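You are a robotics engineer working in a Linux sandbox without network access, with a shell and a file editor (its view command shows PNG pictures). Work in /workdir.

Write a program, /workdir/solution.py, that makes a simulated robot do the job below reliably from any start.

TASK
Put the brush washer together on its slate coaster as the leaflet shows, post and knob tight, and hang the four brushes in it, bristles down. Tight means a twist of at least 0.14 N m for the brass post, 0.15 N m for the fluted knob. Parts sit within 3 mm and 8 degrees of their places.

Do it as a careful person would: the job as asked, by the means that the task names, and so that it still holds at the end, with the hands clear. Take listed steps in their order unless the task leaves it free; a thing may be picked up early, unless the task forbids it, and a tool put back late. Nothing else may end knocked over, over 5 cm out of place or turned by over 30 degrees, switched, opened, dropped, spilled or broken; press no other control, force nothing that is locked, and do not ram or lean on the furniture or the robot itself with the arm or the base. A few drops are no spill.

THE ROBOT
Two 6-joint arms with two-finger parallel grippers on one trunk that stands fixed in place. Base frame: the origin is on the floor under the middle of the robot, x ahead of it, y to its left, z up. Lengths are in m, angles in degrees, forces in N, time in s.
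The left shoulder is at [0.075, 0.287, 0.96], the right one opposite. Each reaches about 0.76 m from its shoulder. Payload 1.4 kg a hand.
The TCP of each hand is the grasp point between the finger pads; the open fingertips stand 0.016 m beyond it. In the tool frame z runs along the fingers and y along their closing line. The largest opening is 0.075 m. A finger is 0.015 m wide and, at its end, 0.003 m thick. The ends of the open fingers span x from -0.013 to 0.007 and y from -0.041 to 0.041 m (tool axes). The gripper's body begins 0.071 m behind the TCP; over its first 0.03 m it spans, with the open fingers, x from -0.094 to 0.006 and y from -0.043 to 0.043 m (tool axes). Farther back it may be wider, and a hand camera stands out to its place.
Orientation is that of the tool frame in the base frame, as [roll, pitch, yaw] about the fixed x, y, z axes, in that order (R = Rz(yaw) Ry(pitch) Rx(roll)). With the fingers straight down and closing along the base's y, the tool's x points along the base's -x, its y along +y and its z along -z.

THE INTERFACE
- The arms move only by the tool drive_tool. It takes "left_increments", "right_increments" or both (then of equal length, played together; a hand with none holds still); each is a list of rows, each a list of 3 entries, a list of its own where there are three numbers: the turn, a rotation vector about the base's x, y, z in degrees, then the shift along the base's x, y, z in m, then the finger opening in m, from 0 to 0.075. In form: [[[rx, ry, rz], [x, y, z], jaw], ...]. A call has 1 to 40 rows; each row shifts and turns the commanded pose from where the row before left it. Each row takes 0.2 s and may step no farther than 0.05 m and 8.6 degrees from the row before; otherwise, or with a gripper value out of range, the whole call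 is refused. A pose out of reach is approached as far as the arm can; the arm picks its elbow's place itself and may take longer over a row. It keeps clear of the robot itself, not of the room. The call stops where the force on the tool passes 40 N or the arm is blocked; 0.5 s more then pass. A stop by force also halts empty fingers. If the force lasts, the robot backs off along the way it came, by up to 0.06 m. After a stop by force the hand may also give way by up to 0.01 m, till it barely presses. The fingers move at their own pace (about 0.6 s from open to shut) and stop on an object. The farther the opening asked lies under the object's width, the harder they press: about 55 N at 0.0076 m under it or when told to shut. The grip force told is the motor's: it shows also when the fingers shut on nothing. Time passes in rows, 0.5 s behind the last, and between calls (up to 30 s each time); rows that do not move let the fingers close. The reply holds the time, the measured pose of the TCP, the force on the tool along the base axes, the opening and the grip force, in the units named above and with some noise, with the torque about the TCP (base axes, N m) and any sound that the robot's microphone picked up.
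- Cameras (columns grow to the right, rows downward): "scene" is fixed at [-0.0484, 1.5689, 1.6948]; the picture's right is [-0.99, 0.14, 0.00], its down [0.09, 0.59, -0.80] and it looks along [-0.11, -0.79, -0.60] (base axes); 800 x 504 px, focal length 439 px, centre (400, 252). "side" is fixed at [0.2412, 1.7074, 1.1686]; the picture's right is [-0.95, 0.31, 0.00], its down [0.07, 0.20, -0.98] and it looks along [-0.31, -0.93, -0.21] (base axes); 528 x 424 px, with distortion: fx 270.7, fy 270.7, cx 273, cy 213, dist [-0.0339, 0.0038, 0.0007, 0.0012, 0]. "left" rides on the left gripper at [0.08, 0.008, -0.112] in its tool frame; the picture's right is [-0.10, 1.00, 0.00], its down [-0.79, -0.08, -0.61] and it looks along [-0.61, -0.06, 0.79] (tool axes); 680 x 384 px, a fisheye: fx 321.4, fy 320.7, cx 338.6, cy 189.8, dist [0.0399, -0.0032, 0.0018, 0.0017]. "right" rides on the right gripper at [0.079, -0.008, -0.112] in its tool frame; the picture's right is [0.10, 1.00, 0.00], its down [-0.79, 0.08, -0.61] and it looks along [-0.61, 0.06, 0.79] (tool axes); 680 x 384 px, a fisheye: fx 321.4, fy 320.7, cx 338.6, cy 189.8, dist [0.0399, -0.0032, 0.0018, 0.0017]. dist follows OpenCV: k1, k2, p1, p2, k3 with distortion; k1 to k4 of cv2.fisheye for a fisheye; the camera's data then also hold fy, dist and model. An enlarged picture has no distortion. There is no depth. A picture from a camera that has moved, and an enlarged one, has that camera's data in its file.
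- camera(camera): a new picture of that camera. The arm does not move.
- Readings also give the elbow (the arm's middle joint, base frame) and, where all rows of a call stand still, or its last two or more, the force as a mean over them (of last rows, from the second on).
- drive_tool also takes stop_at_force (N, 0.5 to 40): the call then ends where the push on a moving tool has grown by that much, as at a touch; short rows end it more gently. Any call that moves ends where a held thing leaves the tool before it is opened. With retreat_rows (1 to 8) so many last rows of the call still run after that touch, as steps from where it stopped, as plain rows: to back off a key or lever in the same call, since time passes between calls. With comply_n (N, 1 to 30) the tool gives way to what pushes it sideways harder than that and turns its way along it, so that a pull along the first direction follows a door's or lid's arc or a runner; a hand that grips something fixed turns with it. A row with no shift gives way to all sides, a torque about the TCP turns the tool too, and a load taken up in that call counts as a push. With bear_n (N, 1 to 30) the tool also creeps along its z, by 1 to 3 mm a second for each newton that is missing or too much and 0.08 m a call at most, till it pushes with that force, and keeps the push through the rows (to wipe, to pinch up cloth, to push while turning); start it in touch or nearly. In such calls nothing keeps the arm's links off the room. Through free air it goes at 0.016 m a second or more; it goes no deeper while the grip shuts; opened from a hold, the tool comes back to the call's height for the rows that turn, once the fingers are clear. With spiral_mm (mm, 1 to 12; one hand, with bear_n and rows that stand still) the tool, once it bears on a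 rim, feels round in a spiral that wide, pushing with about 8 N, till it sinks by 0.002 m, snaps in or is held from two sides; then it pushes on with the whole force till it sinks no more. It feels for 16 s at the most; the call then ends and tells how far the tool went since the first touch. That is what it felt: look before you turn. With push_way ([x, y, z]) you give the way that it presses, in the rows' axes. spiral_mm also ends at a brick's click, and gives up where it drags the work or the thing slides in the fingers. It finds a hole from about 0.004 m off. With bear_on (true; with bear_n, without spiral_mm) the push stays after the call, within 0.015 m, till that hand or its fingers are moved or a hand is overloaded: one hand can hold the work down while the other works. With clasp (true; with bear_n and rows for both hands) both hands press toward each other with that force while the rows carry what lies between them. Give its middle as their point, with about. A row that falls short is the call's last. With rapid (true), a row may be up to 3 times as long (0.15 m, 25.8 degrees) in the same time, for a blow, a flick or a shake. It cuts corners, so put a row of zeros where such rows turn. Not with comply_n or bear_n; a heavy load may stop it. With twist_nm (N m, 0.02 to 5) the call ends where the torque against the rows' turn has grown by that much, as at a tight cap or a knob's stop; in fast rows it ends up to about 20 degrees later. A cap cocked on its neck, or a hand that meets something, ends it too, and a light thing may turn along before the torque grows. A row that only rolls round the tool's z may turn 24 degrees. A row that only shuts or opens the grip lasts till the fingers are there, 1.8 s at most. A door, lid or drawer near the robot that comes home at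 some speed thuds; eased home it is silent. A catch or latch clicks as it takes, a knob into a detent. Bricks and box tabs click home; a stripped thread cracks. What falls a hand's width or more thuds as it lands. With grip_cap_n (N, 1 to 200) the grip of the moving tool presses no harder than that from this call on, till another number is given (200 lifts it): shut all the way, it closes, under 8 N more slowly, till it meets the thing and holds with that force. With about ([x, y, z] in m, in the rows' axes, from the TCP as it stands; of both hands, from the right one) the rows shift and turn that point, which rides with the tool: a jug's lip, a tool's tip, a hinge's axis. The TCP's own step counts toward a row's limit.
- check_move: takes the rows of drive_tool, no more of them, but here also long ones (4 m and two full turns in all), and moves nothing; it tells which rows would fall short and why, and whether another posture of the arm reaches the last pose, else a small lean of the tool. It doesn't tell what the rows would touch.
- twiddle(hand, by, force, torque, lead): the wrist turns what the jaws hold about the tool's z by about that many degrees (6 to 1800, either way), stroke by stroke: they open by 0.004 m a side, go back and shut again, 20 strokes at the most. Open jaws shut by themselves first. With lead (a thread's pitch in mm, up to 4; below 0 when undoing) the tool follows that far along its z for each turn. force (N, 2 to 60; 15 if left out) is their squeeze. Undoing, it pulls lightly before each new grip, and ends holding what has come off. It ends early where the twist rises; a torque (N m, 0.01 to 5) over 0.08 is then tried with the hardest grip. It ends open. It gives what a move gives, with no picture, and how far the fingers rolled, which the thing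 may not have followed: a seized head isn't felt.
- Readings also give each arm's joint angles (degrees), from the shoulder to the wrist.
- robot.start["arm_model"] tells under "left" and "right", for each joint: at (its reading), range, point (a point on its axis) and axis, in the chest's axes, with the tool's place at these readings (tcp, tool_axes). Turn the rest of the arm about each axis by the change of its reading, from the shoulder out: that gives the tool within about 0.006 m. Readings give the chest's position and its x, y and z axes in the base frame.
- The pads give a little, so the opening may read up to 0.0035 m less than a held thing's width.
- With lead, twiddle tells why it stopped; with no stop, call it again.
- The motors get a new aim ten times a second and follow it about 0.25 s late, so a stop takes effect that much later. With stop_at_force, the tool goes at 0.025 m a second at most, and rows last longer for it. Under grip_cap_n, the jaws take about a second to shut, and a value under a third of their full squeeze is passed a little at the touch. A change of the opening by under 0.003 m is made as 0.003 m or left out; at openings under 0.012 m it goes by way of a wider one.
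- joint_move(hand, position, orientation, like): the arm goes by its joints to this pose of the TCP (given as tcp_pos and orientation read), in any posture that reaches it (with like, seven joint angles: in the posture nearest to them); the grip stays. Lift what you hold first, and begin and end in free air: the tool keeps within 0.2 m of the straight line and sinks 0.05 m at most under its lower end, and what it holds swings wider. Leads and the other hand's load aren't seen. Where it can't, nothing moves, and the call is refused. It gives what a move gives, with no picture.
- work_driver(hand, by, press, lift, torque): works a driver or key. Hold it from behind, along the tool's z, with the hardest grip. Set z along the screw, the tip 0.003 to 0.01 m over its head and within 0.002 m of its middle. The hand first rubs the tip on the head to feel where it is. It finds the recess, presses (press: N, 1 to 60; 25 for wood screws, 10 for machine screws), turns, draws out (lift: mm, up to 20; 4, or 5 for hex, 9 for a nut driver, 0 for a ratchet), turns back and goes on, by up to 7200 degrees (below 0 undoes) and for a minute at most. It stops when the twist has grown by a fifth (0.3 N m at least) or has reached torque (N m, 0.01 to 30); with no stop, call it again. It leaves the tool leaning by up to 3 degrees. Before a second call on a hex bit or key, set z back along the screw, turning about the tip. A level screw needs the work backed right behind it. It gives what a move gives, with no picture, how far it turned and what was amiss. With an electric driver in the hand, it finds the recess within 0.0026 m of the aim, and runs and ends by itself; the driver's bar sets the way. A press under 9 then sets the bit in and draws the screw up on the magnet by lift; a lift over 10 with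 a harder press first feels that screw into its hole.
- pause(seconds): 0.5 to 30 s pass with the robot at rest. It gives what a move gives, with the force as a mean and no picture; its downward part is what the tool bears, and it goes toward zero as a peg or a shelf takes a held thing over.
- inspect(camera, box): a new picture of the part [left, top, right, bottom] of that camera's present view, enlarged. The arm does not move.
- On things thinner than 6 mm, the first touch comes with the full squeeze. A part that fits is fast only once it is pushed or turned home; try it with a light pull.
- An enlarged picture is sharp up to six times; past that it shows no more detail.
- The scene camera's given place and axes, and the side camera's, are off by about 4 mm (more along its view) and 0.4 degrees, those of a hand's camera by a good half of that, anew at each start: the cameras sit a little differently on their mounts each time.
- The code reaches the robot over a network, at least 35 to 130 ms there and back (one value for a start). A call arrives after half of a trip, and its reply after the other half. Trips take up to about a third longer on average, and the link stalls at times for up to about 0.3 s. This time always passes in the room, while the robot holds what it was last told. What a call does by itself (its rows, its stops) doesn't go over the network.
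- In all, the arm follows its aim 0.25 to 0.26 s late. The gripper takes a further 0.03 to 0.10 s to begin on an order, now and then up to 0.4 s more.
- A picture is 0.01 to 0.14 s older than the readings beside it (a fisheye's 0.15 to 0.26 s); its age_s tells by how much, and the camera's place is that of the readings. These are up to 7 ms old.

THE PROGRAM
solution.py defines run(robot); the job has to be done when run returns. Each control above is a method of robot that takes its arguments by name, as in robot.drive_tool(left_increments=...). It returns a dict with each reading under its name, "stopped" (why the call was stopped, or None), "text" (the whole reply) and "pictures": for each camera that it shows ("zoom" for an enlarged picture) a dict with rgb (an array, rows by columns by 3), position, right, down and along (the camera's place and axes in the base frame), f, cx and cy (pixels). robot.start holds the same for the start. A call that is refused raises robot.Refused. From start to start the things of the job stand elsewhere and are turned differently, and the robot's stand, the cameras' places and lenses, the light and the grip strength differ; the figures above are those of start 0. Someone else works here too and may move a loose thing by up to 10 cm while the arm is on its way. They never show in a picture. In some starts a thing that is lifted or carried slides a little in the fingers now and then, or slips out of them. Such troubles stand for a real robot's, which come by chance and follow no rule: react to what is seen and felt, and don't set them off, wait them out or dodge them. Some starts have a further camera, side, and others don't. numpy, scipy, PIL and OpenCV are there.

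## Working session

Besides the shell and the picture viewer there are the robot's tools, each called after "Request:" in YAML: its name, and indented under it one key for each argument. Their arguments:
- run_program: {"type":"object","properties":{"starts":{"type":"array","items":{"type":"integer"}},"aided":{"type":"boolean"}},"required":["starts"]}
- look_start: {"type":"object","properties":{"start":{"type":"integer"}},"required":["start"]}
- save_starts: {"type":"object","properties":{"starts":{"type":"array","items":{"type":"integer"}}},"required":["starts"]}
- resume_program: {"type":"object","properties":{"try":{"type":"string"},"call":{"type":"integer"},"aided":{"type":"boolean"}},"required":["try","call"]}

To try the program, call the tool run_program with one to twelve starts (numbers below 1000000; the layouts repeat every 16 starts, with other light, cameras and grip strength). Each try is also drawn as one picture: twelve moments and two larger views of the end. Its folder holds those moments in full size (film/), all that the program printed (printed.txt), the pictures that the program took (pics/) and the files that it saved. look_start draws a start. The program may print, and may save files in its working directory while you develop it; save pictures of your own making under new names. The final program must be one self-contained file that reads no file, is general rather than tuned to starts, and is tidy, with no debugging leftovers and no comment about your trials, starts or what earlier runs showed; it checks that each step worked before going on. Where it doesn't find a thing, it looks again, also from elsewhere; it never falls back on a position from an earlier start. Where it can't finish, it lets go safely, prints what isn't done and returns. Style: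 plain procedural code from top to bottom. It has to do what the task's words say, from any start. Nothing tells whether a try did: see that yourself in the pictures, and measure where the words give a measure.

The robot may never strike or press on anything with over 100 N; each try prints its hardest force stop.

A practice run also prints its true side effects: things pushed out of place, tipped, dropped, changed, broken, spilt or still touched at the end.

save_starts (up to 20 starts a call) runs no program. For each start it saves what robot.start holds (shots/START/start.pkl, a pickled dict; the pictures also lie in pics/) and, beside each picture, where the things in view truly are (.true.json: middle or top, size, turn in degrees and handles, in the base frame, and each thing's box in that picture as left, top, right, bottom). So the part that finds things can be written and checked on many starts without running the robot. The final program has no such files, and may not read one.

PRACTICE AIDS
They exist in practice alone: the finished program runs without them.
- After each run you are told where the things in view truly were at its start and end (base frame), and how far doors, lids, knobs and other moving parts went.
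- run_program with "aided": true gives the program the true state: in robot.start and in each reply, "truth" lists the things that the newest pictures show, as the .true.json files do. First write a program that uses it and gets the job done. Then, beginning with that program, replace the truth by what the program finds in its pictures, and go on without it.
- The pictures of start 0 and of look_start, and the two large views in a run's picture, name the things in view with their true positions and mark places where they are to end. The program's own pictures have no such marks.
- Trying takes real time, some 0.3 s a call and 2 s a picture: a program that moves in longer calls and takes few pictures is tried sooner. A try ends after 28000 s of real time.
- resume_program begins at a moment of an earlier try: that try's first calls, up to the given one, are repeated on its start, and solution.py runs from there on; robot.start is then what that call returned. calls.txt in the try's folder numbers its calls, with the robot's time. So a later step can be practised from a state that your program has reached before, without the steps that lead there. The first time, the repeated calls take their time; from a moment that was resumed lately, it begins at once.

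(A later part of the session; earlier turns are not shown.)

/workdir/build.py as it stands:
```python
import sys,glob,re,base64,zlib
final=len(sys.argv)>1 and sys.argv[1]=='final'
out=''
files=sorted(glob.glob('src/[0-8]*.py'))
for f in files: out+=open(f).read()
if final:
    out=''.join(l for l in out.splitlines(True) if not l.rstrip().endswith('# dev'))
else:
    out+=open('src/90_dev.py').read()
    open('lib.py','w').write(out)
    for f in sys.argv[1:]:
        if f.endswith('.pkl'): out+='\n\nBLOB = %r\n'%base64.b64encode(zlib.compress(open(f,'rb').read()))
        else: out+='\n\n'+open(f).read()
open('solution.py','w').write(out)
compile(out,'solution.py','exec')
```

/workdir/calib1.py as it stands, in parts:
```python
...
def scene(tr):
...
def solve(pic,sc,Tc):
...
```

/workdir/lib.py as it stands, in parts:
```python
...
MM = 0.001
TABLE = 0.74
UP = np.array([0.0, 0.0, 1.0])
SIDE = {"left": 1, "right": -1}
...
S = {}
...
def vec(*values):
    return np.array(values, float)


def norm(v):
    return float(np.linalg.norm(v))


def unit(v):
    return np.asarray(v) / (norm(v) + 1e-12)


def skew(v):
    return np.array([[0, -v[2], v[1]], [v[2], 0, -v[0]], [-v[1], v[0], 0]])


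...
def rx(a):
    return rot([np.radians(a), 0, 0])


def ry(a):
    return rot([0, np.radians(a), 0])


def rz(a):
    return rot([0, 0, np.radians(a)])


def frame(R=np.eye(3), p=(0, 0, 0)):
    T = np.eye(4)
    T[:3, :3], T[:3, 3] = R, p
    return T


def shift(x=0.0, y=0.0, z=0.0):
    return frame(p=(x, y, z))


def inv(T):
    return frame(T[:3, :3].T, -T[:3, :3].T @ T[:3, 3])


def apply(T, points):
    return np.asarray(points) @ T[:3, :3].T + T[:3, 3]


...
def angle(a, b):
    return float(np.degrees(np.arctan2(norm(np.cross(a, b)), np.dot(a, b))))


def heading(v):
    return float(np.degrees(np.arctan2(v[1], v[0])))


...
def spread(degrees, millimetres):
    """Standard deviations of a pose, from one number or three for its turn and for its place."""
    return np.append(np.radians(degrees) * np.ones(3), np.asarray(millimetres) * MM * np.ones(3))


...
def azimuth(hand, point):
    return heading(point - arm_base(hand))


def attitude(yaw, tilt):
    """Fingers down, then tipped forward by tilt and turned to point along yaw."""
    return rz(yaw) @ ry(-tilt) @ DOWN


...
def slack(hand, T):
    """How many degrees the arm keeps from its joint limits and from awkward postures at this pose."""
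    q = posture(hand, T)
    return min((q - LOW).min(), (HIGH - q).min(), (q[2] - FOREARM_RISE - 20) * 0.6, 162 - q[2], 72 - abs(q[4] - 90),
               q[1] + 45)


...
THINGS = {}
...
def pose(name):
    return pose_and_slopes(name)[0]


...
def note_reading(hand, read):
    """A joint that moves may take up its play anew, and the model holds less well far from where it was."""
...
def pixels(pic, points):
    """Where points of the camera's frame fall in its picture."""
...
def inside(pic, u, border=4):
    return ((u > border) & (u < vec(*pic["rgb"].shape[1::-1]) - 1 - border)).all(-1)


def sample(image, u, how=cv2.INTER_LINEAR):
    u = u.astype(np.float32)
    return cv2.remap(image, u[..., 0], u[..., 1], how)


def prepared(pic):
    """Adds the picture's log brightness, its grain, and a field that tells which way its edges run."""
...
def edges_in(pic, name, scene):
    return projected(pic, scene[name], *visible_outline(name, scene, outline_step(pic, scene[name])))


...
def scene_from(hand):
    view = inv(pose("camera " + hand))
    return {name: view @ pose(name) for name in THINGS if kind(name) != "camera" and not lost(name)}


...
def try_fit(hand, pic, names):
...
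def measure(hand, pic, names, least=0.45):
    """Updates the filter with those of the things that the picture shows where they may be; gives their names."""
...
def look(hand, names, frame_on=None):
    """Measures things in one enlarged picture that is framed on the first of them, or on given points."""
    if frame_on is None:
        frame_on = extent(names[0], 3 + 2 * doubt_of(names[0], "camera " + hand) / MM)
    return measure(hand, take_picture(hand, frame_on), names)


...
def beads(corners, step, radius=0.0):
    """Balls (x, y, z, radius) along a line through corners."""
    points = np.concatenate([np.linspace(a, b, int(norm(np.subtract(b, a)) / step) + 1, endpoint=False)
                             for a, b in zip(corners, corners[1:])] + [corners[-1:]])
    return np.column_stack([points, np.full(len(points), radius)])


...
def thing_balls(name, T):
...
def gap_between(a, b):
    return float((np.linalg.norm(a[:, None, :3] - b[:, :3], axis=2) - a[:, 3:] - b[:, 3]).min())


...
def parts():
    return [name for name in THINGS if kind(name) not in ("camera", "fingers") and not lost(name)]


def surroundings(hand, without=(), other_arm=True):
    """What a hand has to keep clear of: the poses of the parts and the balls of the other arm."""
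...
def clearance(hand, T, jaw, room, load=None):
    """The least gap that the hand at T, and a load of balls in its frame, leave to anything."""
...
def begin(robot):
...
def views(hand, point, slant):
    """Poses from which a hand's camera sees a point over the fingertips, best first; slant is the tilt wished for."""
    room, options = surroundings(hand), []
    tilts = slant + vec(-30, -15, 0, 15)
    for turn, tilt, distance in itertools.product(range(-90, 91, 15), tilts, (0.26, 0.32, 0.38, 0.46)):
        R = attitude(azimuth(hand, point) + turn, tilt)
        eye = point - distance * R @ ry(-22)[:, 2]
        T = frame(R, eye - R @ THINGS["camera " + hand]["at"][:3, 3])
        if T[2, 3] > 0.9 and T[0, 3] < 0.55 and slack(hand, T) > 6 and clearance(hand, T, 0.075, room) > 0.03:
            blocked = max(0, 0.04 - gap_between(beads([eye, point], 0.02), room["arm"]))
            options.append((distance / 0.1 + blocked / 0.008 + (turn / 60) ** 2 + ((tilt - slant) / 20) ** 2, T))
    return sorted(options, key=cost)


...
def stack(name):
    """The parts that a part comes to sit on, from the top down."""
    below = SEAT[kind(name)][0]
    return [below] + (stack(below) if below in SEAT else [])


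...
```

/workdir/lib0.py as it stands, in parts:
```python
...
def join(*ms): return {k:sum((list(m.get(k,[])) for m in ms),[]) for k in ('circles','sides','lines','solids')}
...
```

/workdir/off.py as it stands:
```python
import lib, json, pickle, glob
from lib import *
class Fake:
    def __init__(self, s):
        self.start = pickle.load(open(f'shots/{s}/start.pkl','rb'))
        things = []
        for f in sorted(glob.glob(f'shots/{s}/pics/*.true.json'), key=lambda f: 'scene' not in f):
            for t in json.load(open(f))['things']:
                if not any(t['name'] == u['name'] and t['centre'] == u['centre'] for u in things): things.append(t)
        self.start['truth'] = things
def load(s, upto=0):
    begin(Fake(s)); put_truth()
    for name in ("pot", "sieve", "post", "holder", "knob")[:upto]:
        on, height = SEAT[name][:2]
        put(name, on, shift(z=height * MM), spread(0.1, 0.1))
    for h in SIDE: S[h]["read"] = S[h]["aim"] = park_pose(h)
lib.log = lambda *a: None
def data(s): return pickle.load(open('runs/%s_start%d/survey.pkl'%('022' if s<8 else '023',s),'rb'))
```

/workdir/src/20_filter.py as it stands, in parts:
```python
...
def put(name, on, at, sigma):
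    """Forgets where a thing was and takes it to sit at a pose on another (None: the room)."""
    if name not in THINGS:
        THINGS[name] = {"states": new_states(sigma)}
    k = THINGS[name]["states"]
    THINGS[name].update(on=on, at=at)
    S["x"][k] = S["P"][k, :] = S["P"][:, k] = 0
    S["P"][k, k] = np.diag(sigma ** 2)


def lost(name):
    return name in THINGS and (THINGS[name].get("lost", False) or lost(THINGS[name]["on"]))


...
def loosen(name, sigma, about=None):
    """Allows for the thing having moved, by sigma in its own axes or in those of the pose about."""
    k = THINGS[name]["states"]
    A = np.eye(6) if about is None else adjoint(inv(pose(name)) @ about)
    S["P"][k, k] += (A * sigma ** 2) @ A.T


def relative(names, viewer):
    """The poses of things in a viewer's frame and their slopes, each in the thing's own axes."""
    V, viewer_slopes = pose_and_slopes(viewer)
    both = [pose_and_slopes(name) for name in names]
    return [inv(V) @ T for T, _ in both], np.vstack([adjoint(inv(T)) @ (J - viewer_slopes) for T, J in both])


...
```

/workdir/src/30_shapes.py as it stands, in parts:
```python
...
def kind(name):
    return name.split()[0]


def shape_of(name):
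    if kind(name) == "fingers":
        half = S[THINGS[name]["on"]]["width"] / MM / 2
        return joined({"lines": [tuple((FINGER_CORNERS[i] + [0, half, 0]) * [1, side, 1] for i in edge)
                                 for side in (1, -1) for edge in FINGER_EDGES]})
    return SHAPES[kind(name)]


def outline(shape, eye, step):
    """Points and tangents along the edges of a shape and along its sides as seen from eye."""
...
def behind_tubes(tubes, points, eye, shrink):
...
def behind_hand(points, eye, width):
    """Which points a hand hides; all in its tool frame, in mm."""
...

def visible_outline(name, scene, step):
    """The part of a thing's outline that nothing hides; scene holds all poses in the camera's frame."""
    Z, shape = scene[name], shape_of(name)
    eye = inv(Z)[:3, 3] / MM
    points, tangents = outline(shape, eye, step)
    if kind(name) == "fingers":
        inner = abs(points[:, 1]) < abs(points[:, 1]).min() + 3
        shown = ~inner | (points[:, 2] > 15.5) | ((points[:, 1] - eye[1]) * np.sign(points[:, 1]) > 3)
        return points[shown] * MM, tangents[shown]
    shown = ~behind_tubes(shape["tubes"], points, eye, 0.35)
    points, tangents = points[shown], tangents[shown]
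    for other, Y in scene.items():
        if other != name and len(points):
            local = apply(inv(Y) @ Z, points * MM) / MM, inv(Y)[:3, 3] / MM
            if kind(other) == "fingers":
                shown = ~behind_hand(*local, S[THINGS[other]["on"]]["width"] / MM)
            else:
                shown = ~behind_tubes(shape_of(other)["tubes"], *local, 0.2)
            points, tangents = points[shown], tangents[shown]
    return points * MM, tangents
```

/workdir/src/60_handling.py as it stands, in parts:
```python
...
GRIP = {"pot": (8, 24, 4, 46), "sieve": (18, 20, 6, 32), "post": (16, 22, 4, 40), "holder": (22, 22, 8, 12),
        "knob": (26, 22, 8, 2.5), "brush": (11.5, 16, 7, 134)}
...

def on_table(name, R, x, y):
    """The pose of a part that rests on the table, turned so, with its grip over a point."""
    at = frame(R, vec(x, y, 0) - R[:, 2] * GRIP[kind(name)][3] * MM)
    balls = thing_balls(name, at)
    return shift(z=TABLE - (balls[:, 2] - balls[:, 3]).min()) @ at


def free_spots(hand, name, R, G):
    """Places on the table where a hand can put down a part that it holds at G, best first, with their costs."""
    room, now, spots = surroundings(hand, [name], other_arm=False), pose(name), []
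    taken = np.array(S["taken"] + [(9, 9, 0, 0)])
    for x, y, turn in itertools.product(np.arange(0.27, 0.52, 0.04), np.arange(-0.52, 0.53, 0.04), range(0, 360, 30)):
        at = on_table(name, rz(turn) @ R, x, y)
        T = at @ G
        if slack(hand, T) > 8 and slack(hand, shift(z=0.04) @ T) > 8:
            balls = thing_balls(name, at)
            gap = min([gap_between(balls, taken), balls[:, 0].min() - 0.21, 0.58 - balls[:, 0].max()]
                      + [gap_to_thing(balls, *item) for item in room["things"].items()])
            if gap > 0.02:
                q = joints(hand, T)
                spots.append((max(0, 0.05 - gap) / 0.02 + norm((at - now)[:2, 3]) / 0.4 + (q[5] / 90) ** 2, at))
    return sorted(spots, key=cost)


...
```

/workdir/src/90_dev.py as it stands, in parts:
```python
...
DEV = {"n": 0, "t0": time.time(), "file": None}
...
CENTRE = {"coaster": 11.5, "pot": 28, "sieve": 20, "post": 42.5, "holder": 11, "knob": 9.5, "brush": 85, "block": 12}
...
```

View /workdir/m.png

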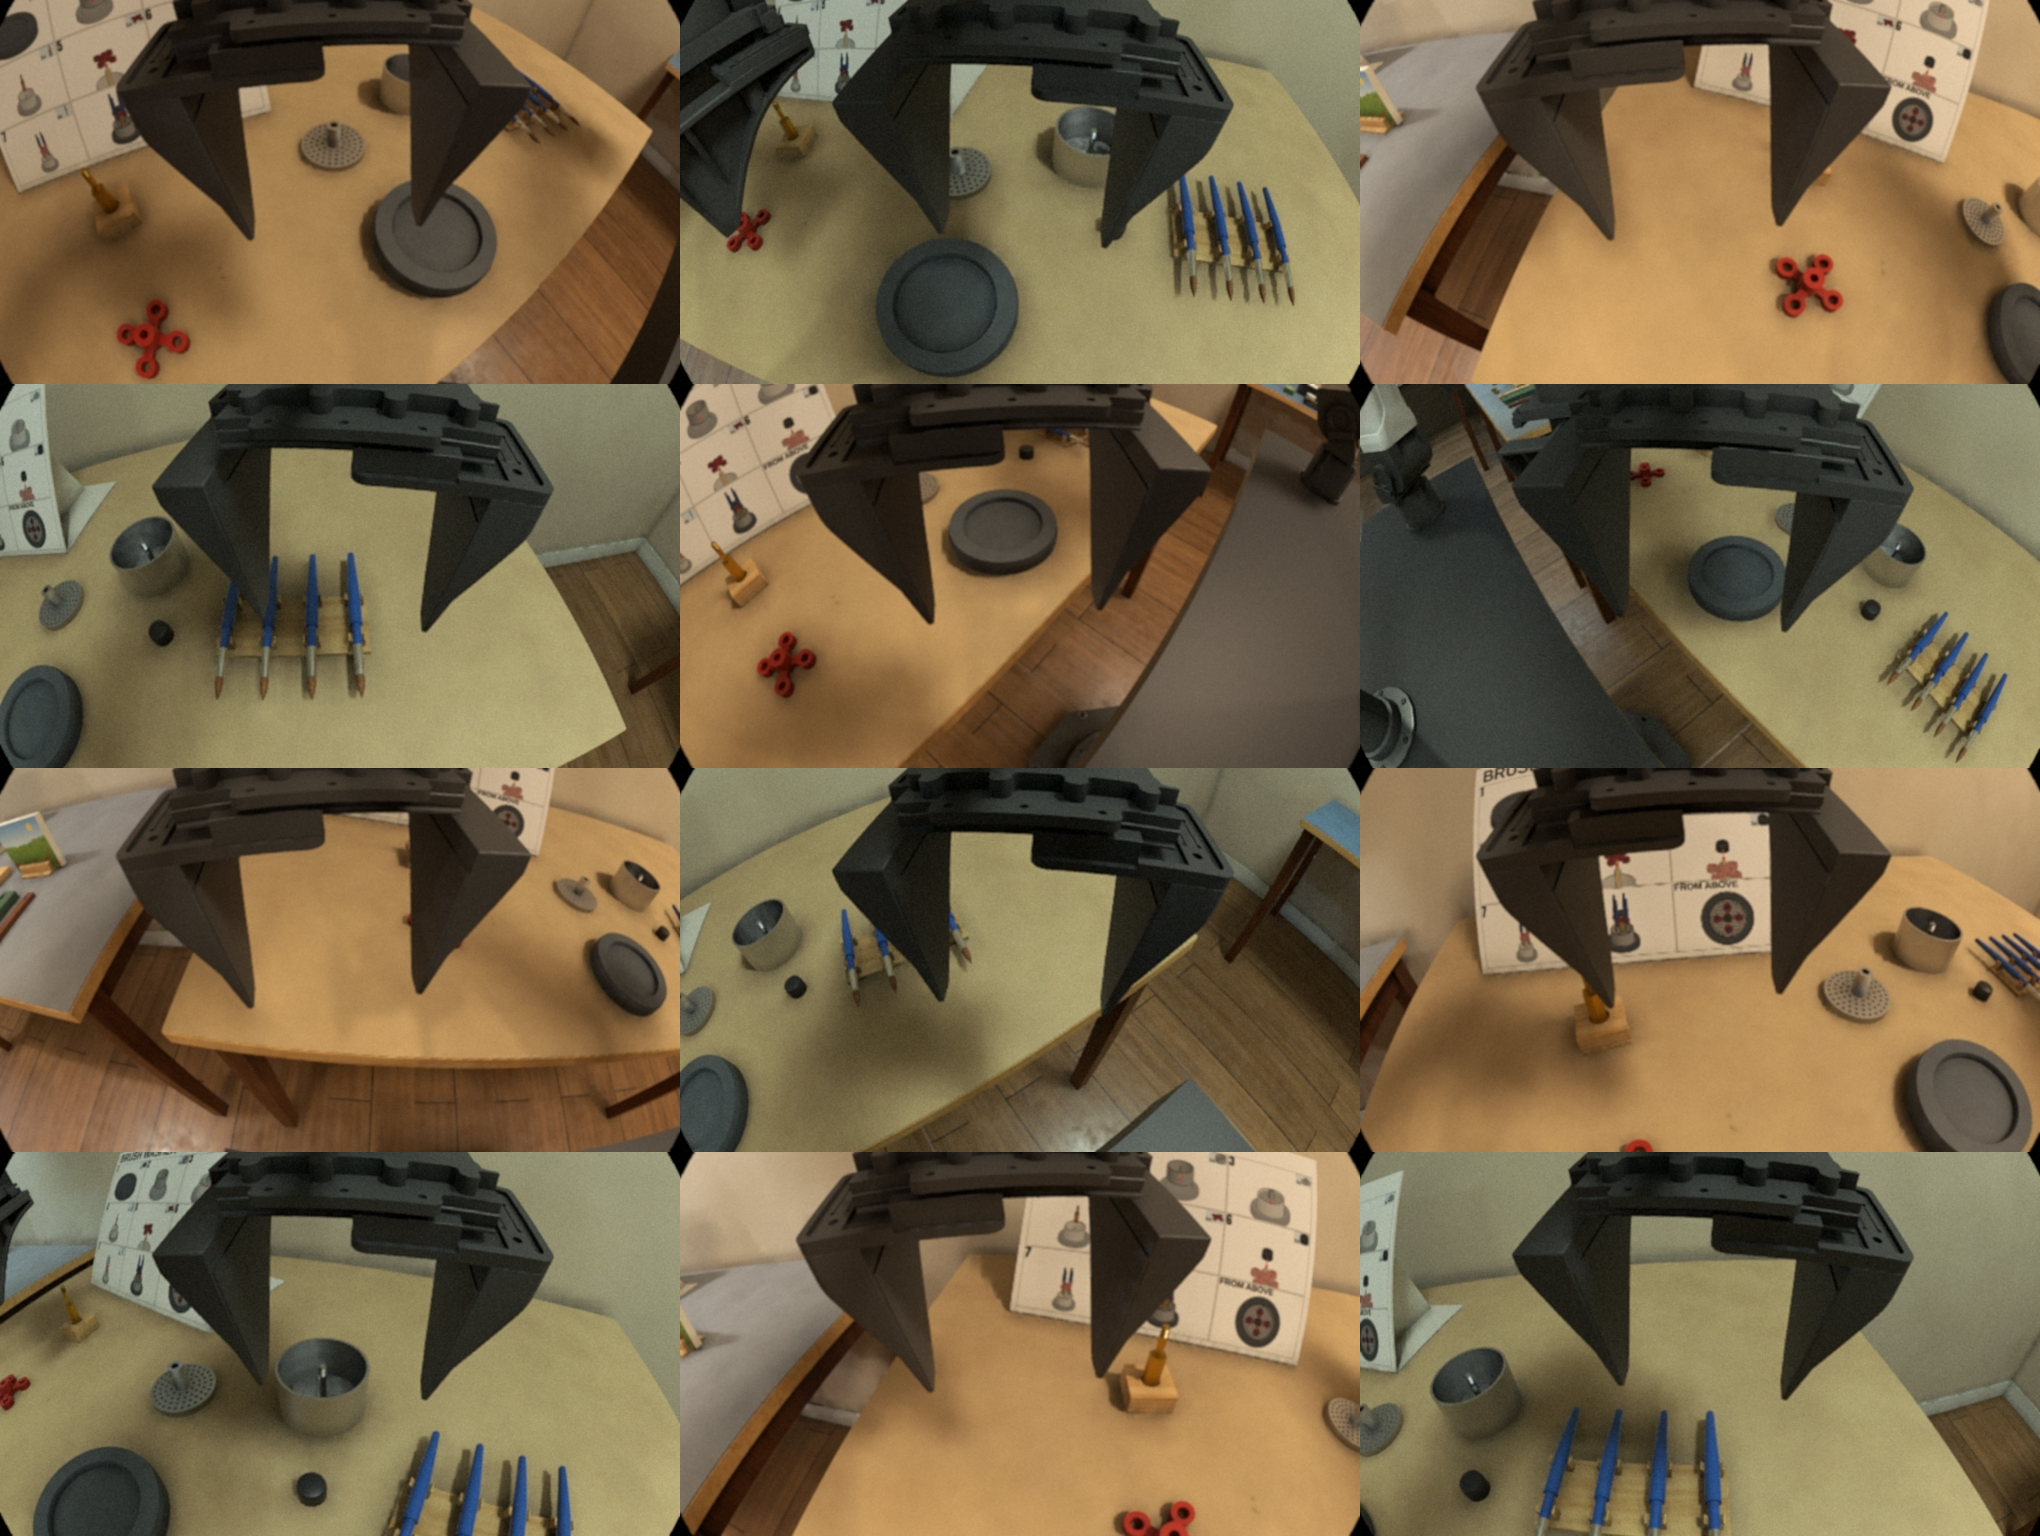

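```bash
cd /workdir && python3 - <<'E'
import re
p='src/30_shapes.py'; s=open(p).read()
old=s[s.index("def visible_outline"):]
new='''def unhidden(points, scene, shrink):
    """Which points no thing hides; the points and the scene's poses are in the camera's frame."""
    shown = np.ones(len(points), bool)
    for name, Z in scene.items():
        local = apply(inv(Z), points[shown]) / MM, inv(Z)[:3, 3] / MM
        if kind(name) == "fingers":
            shown[shown] = ~behind_hand(*local, S[THINGS[name]["on"]]["width"] / MM)
        else:
            shown[shown] = ~behind_tubes(shape_of(name)["tubes"], *local, shrink)
    return shown


def visible_outline(name, scene, step):
    """The part of a thing's outline that nothing hides."""
    Z, shape = scene[name], shape_of(name)
    eye = inv(Z)[:3, 3] / MM
    points, tangents = outline(shape, eye, step)
    if kind(name) == "fingers":
        inner = abs(points[:, 1]) < abs(points[:, 1]).min() + 3
        shown = ~inner | (points[:, 2] > 15.5) | ((points[:, 1] - eye[1]) * np.sign(points[:, 1]) > 3)
    else:
        shown = ~behind_tubes(shape["tubes"], points, eye, 0.35)
        shown[shown] = unhidden(apply(Z, points[shown] * MM), {key: Y for key, Y in scene.items() if key != name}, 0.2)
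    return points[shown] * MM, tangents[shown]
'''
s=s.replace(old,new)
open(p,'w').write(s)
E
cat > src/55_finding.py <<'E'


# ---------------------------------------------------------------- finding things

LOOKOUTS = [vec(x, y * side, TABLE) for x, y in ((0.42, 0.1), (0.42, 0.4), (0.27, 0.1), (0.27, 0.4), (0.56, 0.2))
            for side in (1, -1)]
CELL = 0.003
GRID = np.stack(np.meshgrid(np.arange(0.1, 0.9, CELL), np.arange(-0.8, 0.8, CELL), [TABLE]), -1)[:, :, 0]
# How a part's colour differs from the table's (log red over green, log green over blue) and by how much that varies,
# then in mm the radius of its patch of colour and the height of that patch along its axis.
LOOKS = {"coaster": (-0.17, -0.22, 0.13, 66, 20), "pot": (-0.15, -0.22, 0.15, 48, 50), "sieve": (-0.12, -0.2, 0.13, 38, 9),
         "holder": (0.73, -0.13, 0.3, 32, 8), "post": (0.22, 0.78, 0.3, 16, 45), "brush": (-0.44, -0.64, 0.3, 12, 110),
         "knob": (-0.1, -0.21, 0.13, 14, 10)}


def views(hand, point, slant):
    """Poses from which a hand's camera sees a point over the fingertips, best first; slant is the tilt wished for."""
    room, options = surroundings(hand), []
    tilts = slant + vec(-30, -15, 0, 15)
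    for turn, tilt, distance in itertools.product(range(-90, 91, 15), tilts, (0.26, 0.32, 0.38, 0.46)):
        R = attitude(azimuth(hand, point) + turn, tilt)
        eye = point - distance * R @ ry(-22)[:, 2]
        T = frame(R, eye - R @ THINGS["camera " + hand]["at"][:3, 3])
        if T[2, 3] > 0.9 and T[0, 3] < 0.55 and slack(hand, T) > 6 and clearance(hand, T, 0.075, room) > 0.03:
            blocked = max(0, 0.04 - gap_between(beads([eye, point], 0.02), room["arm"]))
            options.append((distance / 0.1 + blocked / 0.008 + (turn / 60) ** 2 + ((tilt - slant) / 20) ** 2, T))
    return sorted(options, key=cost)


def table_map(hand, pic):
    """The picture's colours laid out on the table, less the table's own, and where nothing known hides it."""
    points = apply(inv(pose("camera " + hand)), GRID)
    u = pixels(pic, points)
    seen = inside(pic, u, 8) & (np.linalg.norm(points, axis=2) < 0.6)
    seen[seen] = unhidden(points[seen], scene_from(hand), -4)
    tint = -np.diff(sample(pic["log"], u), axis=2)
    middle = seen & (abs(GRID[..., 0] - 0.42) < 0.14) & (abs(GRID[..., 1]) < 0.55)
    return tint - np.median(tint[middle if middle.sum() > 500 else seen], axis=0), seen


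def patches(tint, seen, name):
    """Points of the table behind patches that look like a part, each with its long way, likeliest first."""
    *colour, vague, radius, _ = LOOKS[kind(name)]
    own = np.exp(-(((tint - colour) / vague) ** 2).sum(2) ** 2) * seen
    bare = np.exp(-((tint / 0.14) ** 2).sum(2) ** 2) * seen

    def share(image, inner, outer):
        steps = np.arange(-int(outer * MM / CELL), int(outer * MM / CELL) + 1) * CELL / MM
        r = np.hypot(steps, steps[:, None])
        ring = (r >= inner) & (r <= outer)
        total, weight = (cv2.filter2D(v.astype(np.float32), -1, ring / ring.sum()) for v in (image, seen))
        return total / np.maximum(weight, 0.6)

    merit, found = share(own, 0, radius) * share(bare, radius + 8, radius + 25), []
    for _ in range(3):
        best = np.unravel_index(merit.argmax(), merit.shape)
        if merit[best] < 0.1:
            break
        offsets = (GRID - GRID[best]).reshape(-1, 3)
        distance = np.linalg.norm(offsets, axis=1) / MM
        weight = own.ravel() * (distance < 30)
        found.append((GRID[best], heading(np.linalg.eigh(offsets.T * weight @ offsets)[1][:, -1]), merit[best]))
        merit[distance.reshape(merit.shape) < radius + 15] = 0
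    return found
E
python3 build.py && cat > t.py <<'E'
from off import *
import time, collections
from PIL import Image
def setup(s):
    d=data(s)
    class R: start=d['start']
    begin(R); return d
W={"coaster":"coaster","pot":"pot","sieve":"sieve","holder":"holder","post":"brass","brush":"wash","knob":"knob"}
stat=collections.defaultdict(list)
t0=time.time()
for s in range(0,16):
    d=setup(s)
    for i,v in enumerate(d['views']):
        h=v['hand']
        for k in SIDE: note_reading(k,v['reads'][k])
        pic=prepared(v['pic'])
        tint,seen=table_map(h,pic)
        cam=pose('camera '+h)
        for n in LOOKS:
            ts=[np.array(t['centre']) for t in d['start']['truth'] if W[n] in t['name']]
            ut=[pixels(pic,apply(inv(v['cam']),t)) for t in ts]
            for r,(p,way,m) in enumerate(patches(tint,seen,n)):
                u=pixels(pic,apply(inv(cam),p))
                e=min(norm(u-x) for x in ut)
                stat[n].append((s,i,r,m,e))
print(time.time()-t0)
for n,a in stat.items():
    a=np.array(a); good=a[:,4]<(60 if n=='brush' else 30)
    print(n,len(a),'good',good.sum(),'merit good',np.percentile(a[good,3],[5,25,50,75]),'bad',np.percentile(a[~good,3],[50,75,95]) if (~good).any() else '', 'ranks',np.bincount(a[good,2].astype(int)),'per layout',[int((good&(a[:,0]==s)).sum()) for s in range(16)])
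E
python3 t.py
```

```text
93.2330710887909
coaster 563 good 144 merit good [0.48 0.67 0.77 0.88] bad [0.36 0.45 0.67] ranks [131  11   2] per layout [10, 6, 10, 5, 9, 9, 7, 11, 10, 10, 9, 10, 10, 9, 9, 10]
pot 576 good 53 merit good [0.59 0.8  0.92 0.95] bad [0.5  0.61 0.76] ranks [47  2  4] per layout [7, 2, 1, 1, 4, 3, 3, 4, 3, 4, 4, 1, 4, 5, 4, 3]
sieve 576 good 117 merit good [0.65 0.86 0.93 0.96] bad [0.48 0.54 0.68] ranks [110   6   1] per layout [10, 8, 7, 9, 7, 6, 10, 6, 5, 6, 7, 7, 7, 9, 7, 6]
holder 116 good 70 merit good [0.12 0.15 0.47 0.55] bad [0.12 0.13 0.16] ranks [53 12  5] per layout [8, 3, 3, 4, 2, 5, 7, 5, 3, 5, 4, 4, 5, 7, 3, 2]
post 152 good 151 merit good [0.12 0.18 0.26 0.41] bad [0.11 0.11 0.11] ranks [71 52 28] per layout [9, 15, 6, 4, 15, 14, 12, 14, 5, 14, 5, 14, 7, 9, 7, 1]
knob 576 good 97 merit good [0.65 0.75 0.81 0.84] bad [0.57 0.62 0.74] ranks [87  8  2] per layout [6, 9, 9, 9, 8, 7, 1, 6, 3, 5, 5, 4, 7, 6, 7, 5]
brush 358 good 333 merit good [0.33 0.44 0.47 0.5 ] bad [0.48 0.5  0.54] ranks [116 108 109] per layout [21, 25, 22, 22, 22, 18, 14, 21, 22, 24, 23, 19, 21, 14, 21, 24]
```

```bash
cd /workdir && cat > t2.py <<'E'
from off import *
import sys
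from PIL import Image
def setup(s):
    d=data(s)
    class R: start=d['start']
    begin(R); return d
ims=[]
for s,i in ((0,0),(0,1),(3,0),(3,9),(6,4),(6,3)):
    d=setup(s); v=d['views'][i]; h=v['hand']
    for k in SIDE: note_reading(k,v['reads'][k])
    pic=prepared(v['pic']); tint,seen=table_map(h,pic)
    rgb=sample(pic['rgb'],pixels(pic,apply(inv(pose('camera '+h)),GRID)))*(0.5+0.5*seen[...,None])
    t=np.dstack([128+tint[...,0]*300,128+0*tint[...,0],128-tint[...,1]*300]).clip(0,255)*seen[...,None]
    rgb=rgb.astype(np.uint8).copy()
    for n,c in (('coaster',(255,0,0)),('pot',(0,255,0)),('sieve',(0,255,255)),('knob',(255,0,255))):
        for p,w,m in patches(tint,seen,n):
            q=(int((p[0]-.1)/CELL),int((p[1]+.8)/CELL)); cv2.circle(rgb,q,int(LOOKS[n][3]/3),c); cv2.putText(rgb,'%.1f'%m,q,0,.35,c)
    ims+= [rgb,t.astype(np.uint8)]
Image.fromarray(np.vstack([np.hstack(ims[:6]),np.hstack(ims[6:])])).save('m.png')
E
python3 t2.py
```

```text
(no output)
```

View /workdir/m.png

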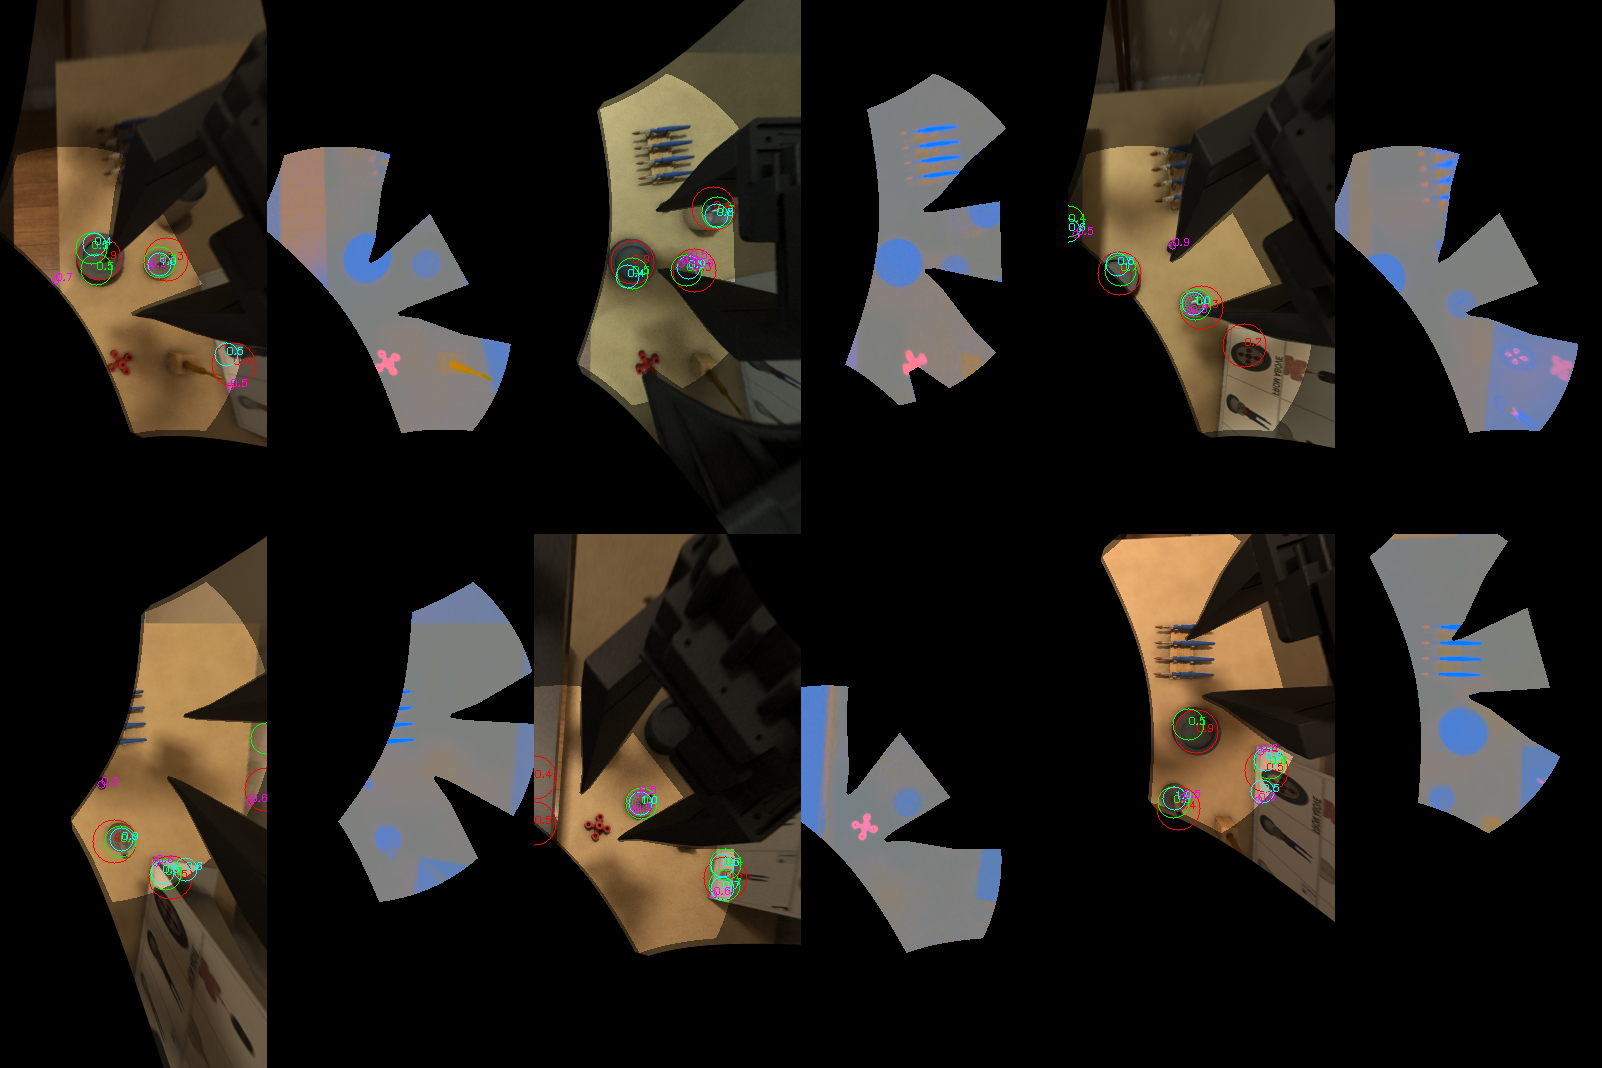

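```bash
cd /workdir && python3 - <<'E'
p='src/55_finding.py'; s=open(p).read()
s=s.replace('''    merit, found = share(own, 0, radius) * share(bare, radius + 8, radius + 25), []
    for _ in range(3):
        best = np.unravel_index(merit.argmax(), merit.shape)
        if merit[best] < 0.1:
            break
        offsets = (GRID - GRID[best]).reshape(-1, 3)
        distance = np.linalg.norm(offsets, axis=1) / MM
        weight = own.ravel() * (distance < 30)
        found.append((GRID[best], heading(np.linalg.eigh(offsets.T * weight @ offsets)[1][:, -1]), merit[best]))
        merit[distance.reshape(merit.shape) < radius + 15] = 0
    return found
''','''    merit = share(own, 0, radius) * share(bare, radius + 8, radius + 25)
    least = max(0.15, 0.6 * merit.max())
    for _ in range(3):
        best = np.unravel_index(merit.argmax(), merit.shape)
        if merit[best] < least:
            break
        distance = np.linalg.norm(GRID - GRID[best], axis=2) / MM
        merit[distance < radius + 22] = 0
        near = distance < 30
        way = np.linalg.eigh(np.cov(GRID[near].T, aweights=own[near] + 1e-6))[1][:, -1]
        yield GRID[best], heading(way)


def on_table(name, R, x, y):
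    """The pose of a part that rests on the table, turned so, with its grip over a point."""
    at = frame(R, vec(x, y, 0) - R[:, 2] * GRIP[kind(name)][3] * MM)
    balls = thing_balls(name, at)
    return shift(z=TABLE - (balls[:, 2] - balls[:, 3]).min()) @ at


def rests(name, way):
    """The ways in which a part may stand or lie: how it is turned, and the height of its foot in mm."""
    upright = [rz(turn) for turn in range(0, SYMMETRY.get(name, 1), 15)]
    lying = [rz(way + turn) @ ry(90) for turn in (0, 180)]
    if name == "post":
        return [(R, 5) for R in upright] + [(R @ rz(30), 8) for R in lying]
    if name == "knob":
        return [(np.eye(3), 0), (rx(180), 17)] + [(rz(turn) @ ry(90), 13) for turn in range(0, 360, 30)]
    return [(R, 15) for R in lying] if kind(name) == "brush" else [(R, 0) for R in upright]


def suppose(hand, name, point, way, R, foot):
    """Takes a part to rest where the camera sees it in front of a point of the table."""
    eye, middle = pose("camera " + hand)[:3, 3], R[:, 2] * LOOKS[kind(name)][4] * MM
    point = point + (eye - point) * (foot * MM + middle[2]) / (eye[2] - TABLE)
    put(name, None, frame(R, point - middle), spread(0, 0))
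    loosen(name, spread(0, [50, 50, 0]), frame())
    H = skew(unit(inv(pose(name))[:3] @ np.append(eye, 1))) @ relative([name], "camera " + hand)[1][3:]
    S["P"] -= S["P"] @ H.T @ np.linalg.solve(H @ S["P"] @ H.T + MM ** 2 * np.eye(3), H @ S["P"])
    slim = kind(name) in ("post", "brush")
    turn = 6 * (name in SYMMETRY or abs(R[2, 2]) < 0.5)
    loosen(name, spread([1.5, 1.5, turn], [15, 2, 5]) if slim else spread([0.1, 0.1, turn], [4, 4, 0.15]),
           frame(rz(way), point))


def discover(hand, pic, name):
    """Looks all over a picture for a part whose place isn't known; tells whether it was found."""
    put(name, None, np.eye(4), spread(0, 0))
    THINGS[name]["lost"] = True
    before = S["x"].copy(), S["P"].copy()
    for point, way in patches(*table_map(hand, pic), name):
        def quality(rest):
            S["x"], S["P"] = before[0].copy(), before[1].copy()
            suppose(hand, name, point, way, *rest)
            scene = scene_from(hand)
            shown, whole = (len(visible_outline(name, v, 2)[0]) for v in (scene, {name: scene[name]}))
            if shown < 0.6 * whole or len(edges_in(pic, name, scene)[0]) < 25:
                return 0
            result = try_fit(hand, pic, [name])
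            return result["match"][name][0] - result["surprise"] / 150

        best = max(rests(name, way), key=quality)
        q = quality(best)
        DEV["q"] = q  # dev
        TRIED(hand, pic, name, point, best, q)  # dev
        if q > 0.55 and measure(hand, pic, [name]) and look(hand, [name]):
            return True
    S["x"], S["P"] = before
    THINGS[name]["lost"] = True
    return False
''')
s=s.replace('CELL = 0.003','SYMMETRY = {"post": 60, "holder": 90}\nCELL = 0.003')
open(p,'w').write(s)
p='src/60_handling.py'; s=open(p).read()
a=s.index("def on_table"); b=s.index("def free_spots")
s=s[:a]+s[b:]
open(p,'w').write(s)
p='src/20_filter.py'; s=open(p).read()
s=s.replace("THINGS[name].update(on=on, at=at)\n","THINGS[name].update(on=on, at=at, lost=False)\n")
s=s.replace('''return name in THINGS and (THINGS[name].get("lost", False) or lost(THINGS[name]["on"]))''','''return name in THINGS and (THINGS[name]["lost"] or lost(THINGS[name]["on"]))''')
open(p,'w').write(s)
E
echo 'def TRIED(*a): pass' >> src/90_dev.py
python3 build.py && cat > t.py <<'E'
from off import *
import time, collections, sys
def setup(s):
    d=data(s)
    class R: start=d['start']
    begin(R); return d
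W={"coaster":"coaster","pot":"pot","sieve":"sieve","holder":"holder","post":"brass","brush":"wash","knob":"knob"}
lib.look=lambda *a: True
lib.show=lambda *a: None
rec=[]
def tried(hand,pic,name,point,best,q):
    ts=[np.array(t['centre']) for t in d['start']['truth'] if W[kind(name)] in t['name']]
    u=pixels(pic,apply(inv(pose('camera '+hand))@pose(name),[0,0,CENTRE[kind(name)]*MM]))
    e=min(norm(u-pixels(pic,apply(inv(v['cam']),t))) for t in ts)
    rec.append((kind(name),s,i,q,e,best[0][2,2]))
lib.TRIED=tried
NAMES=["coaster","pot","sieve","holder","post"]+["brush %d"%i for i in range(4)]+["knob"]
for s in range(int(sys.argv[1]),16,2):
    t0=time.time()
    d=setup(s); when={}
    for i,v in enumerate(d['views']):
        h=v['hand']
        for k in SIDE: note_reading(k,v['reads'][k])
        pic=prepared(v['pic'])
        measure(h,pic,['fingers '+h])
        measure(h,pic,parts())
        for n in NAMES:
            if n not in parts() and discover(h,pic,n): when[n]=i
        if len(when)==len(NAMES): break
    out=[]
    for n in NAMES:
        if n in when:
            c=apply(pose(n),[0,0,CENTRE[kind(n)]*MM])
            e=min(norm(c-t['centre']) for t in d['start']['truth'] if W[kind(n)] in t['name'])
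            out.append('%s@%d:%.0f/%.0f'%(n[:2],when[n],e/MM,angle(pose(n)[:3,2],UP)))
        else: out.append(n.upper())
    print(s,'%.0fs'%(time.time()-t0),' '.join(out),flush=True)
pickle.dump(rec,open('rec%s.pkl'%sys.argv[1],'wb'))
E
export OMP_NUM_THREADS=1; (python3 t.py 0 > o0.txt 2>&1 & python3 t.py 1 > o1.txt 2>&1; wait); cat o0.txt o1.txt
cat > t3.py <<'E'
import pickle, numpy as np
np.set_printoptions(precision=2,suppress=True,linewidth=200)
rec=pickle.load(open('rec0.pkl','rb'))+pickle.load(open('rec1.pkl','rb'))
for k in ("coaster","pot","sieve","holder","post","brush","knob"):
    a=np.array([r[1:] for r in rec if r[0]==k]); good=a[:,3]<(45 if k=='brush' else 20)
    g=np.sort(a[good&(a[:,2]!=0),2]); b=np.sort(a[~good&(a[:,2]!=0),2])[::-1]
    print(k,'good',g[:12],len(g),'bad',b[:6],len(b))
E
python3 t3.py
```

```text
0 13s co@0:7/0 po@9:11/0 si@0:10/0 ho@0:7/0 po@0:10/1 br@1:30/90 br@1:12/90 br@1:11/91 br@1:14/90 kn@1:156/90
2 10s co@0:4/0 po@6:5/0 si@0:5/0 ho@2:7/0 po@2:5/2 br@0:17/89 br@1:6/90 br@1:3/90 br@1:3/90 kn@0:5/0
4 7s co@0:27/0 po@1:29/0 si@0:38/0 ho@2:39/0 po@0:48/1 br@1:47/88 br@1:42/94 br@1:14/92 br@3:40/90 kn@0:46/90
6 10s co@1:18/0 po@5:14/0 si@0:15/0 ho@0:11/0 po@1:22/1 br@1:22/90 br@1:21/91 br@3:26/90 br@3:25/90 kn@1:164/90
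8 8s co@1:22/0 po@1:19/0 si@0:24/0 ho@2:29/0 po@2:33/1 br@0:31/92 br@0:23/92 br@1:21/90 br@1:19/90 kn@1:16/0
10 8s co@0:21/0 po@1:23/0 si@0:27/0 ho@2:33/0 po@2:31/0 br@0:18/91 br@1:17/91 br@1:17/91 br@3:16/90 kn@0:16/0
12 7s co@0:5/0 po@1:8/0 si@0:9/0 ho@2:18/0 po@2:13/0 br@1:11/90 br@1:7/90 br@1:40/91 br@1:12/90 kn@0:8/0
14 9s co@0:6/0 po@1:4/0 si@0:5/0 ho@2:2/0 po@2:4/0 br@1:11/90 br@1:10/90 br@1:10/90 br@3:11/90 kn@0:11/90
1 10s co@0:10/0 po@4:8/0 si@1:11/0 ho@2:10/0 po@0:13/1 br@1:18/90 br@1:14/91 br@1:17/90 br@1:15/90 kn@0:16/0
3 10s co@0:9/0 po@6:10/0 si@0:13/0 ho@2:16/0 po@4:12/1 br@0:22/90 br@0:23/90 br@0:12/90 br@0:25/91 kn@1:11/0
5 5s co@0:11/0 po@1:4/0 si@0:16/0 ho@2:21/0 po@0:18/1 br@0:54/91 br@0:42/89 br@0:32/90 br@0:28/91 kn@0:23/90
7 6s co@0:15/0 po@2:13/0 si@0:19/0 ho@2:24/0 po@0:24/1 br@0:39/88 br@0:41/90 br@1:26/90 br@1:25/90 kn@0:20/0
9 8s co@0:17/0 po@1:11/0 si@1:21/0 ho@2:18/0 po@0:17/2 br@0:5/89 br@1:32/90 br@1:49/91 br@1:39/92 kn@1:24/0
11 11s co@0:12/0 po@6:7/0 si@0:7/0 ho@2:4/0 po@0:7/2 br@0:14/85 br@1:15/91 br@1:19/91 br@1:14/91 kn@1:9/0
13 7s co@1:16/0 po@0:13/0 si@0:13/0 ho@0:13/0 po@0:15/1 br@0:26/89 br@0:42/89 br@3:18/90 br@3:20/90 kn@0:14/0
15 10s co@0:1/0 po@1:3/0 si@0:2/0 ho@6:3/0 POST br@0:25/91 br@0:3/90 br@0:25/91 br@1:3/91 kn@0:2/0
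coaster good [0.55 0.73 0.74 0.77 0.77 0.81 0.82 0.82 0.82 0.84 0.84 0.84] 17 bad [0.28 0.19 0.16 0.13] 4
pot good [0.5  0.55 0.57 0.58 0.58 0.65 0.65 0.69 0.69 0.69 0.73 0.74] 17 bad [0.64 0.52 0.39 0.34 0.31 0.28] 103
sieve good [0.58 0.64 0.66 0.7  0.74 0.76 0.76 0.81 0.81 0.81 0.82 0.82] 15 bad [0.56 0.34 0.29 0.24 0.21 0.2 ] 7
holder good [0.58 0.61 0.67 0.71 0.72 0.73 0.73 0.74 0.74 0.74 0.74 0.77] 16 bad [] 0
post good [0.42 0.56 0.59 0.63 0.65 0.65 0.66 0.66 0.67 0.68 0.69 0.7 ] 16 bad [] 0
brush good [0.36 0.41 0.41 0.41 0.41 0.42 0.42 0.42 0.47 0.47 0.47 0.47] 95 bad [0.22 0.22 0.22 0.16 0.16] 5
knob good [0.52 0.56 0.59 0.62 0.64 0.68 0.69 0.79 0.81 0.83 0.84 0.84] 15 bad [0.6  0.57 0.54 0.5  0.48 0.47] 21
```

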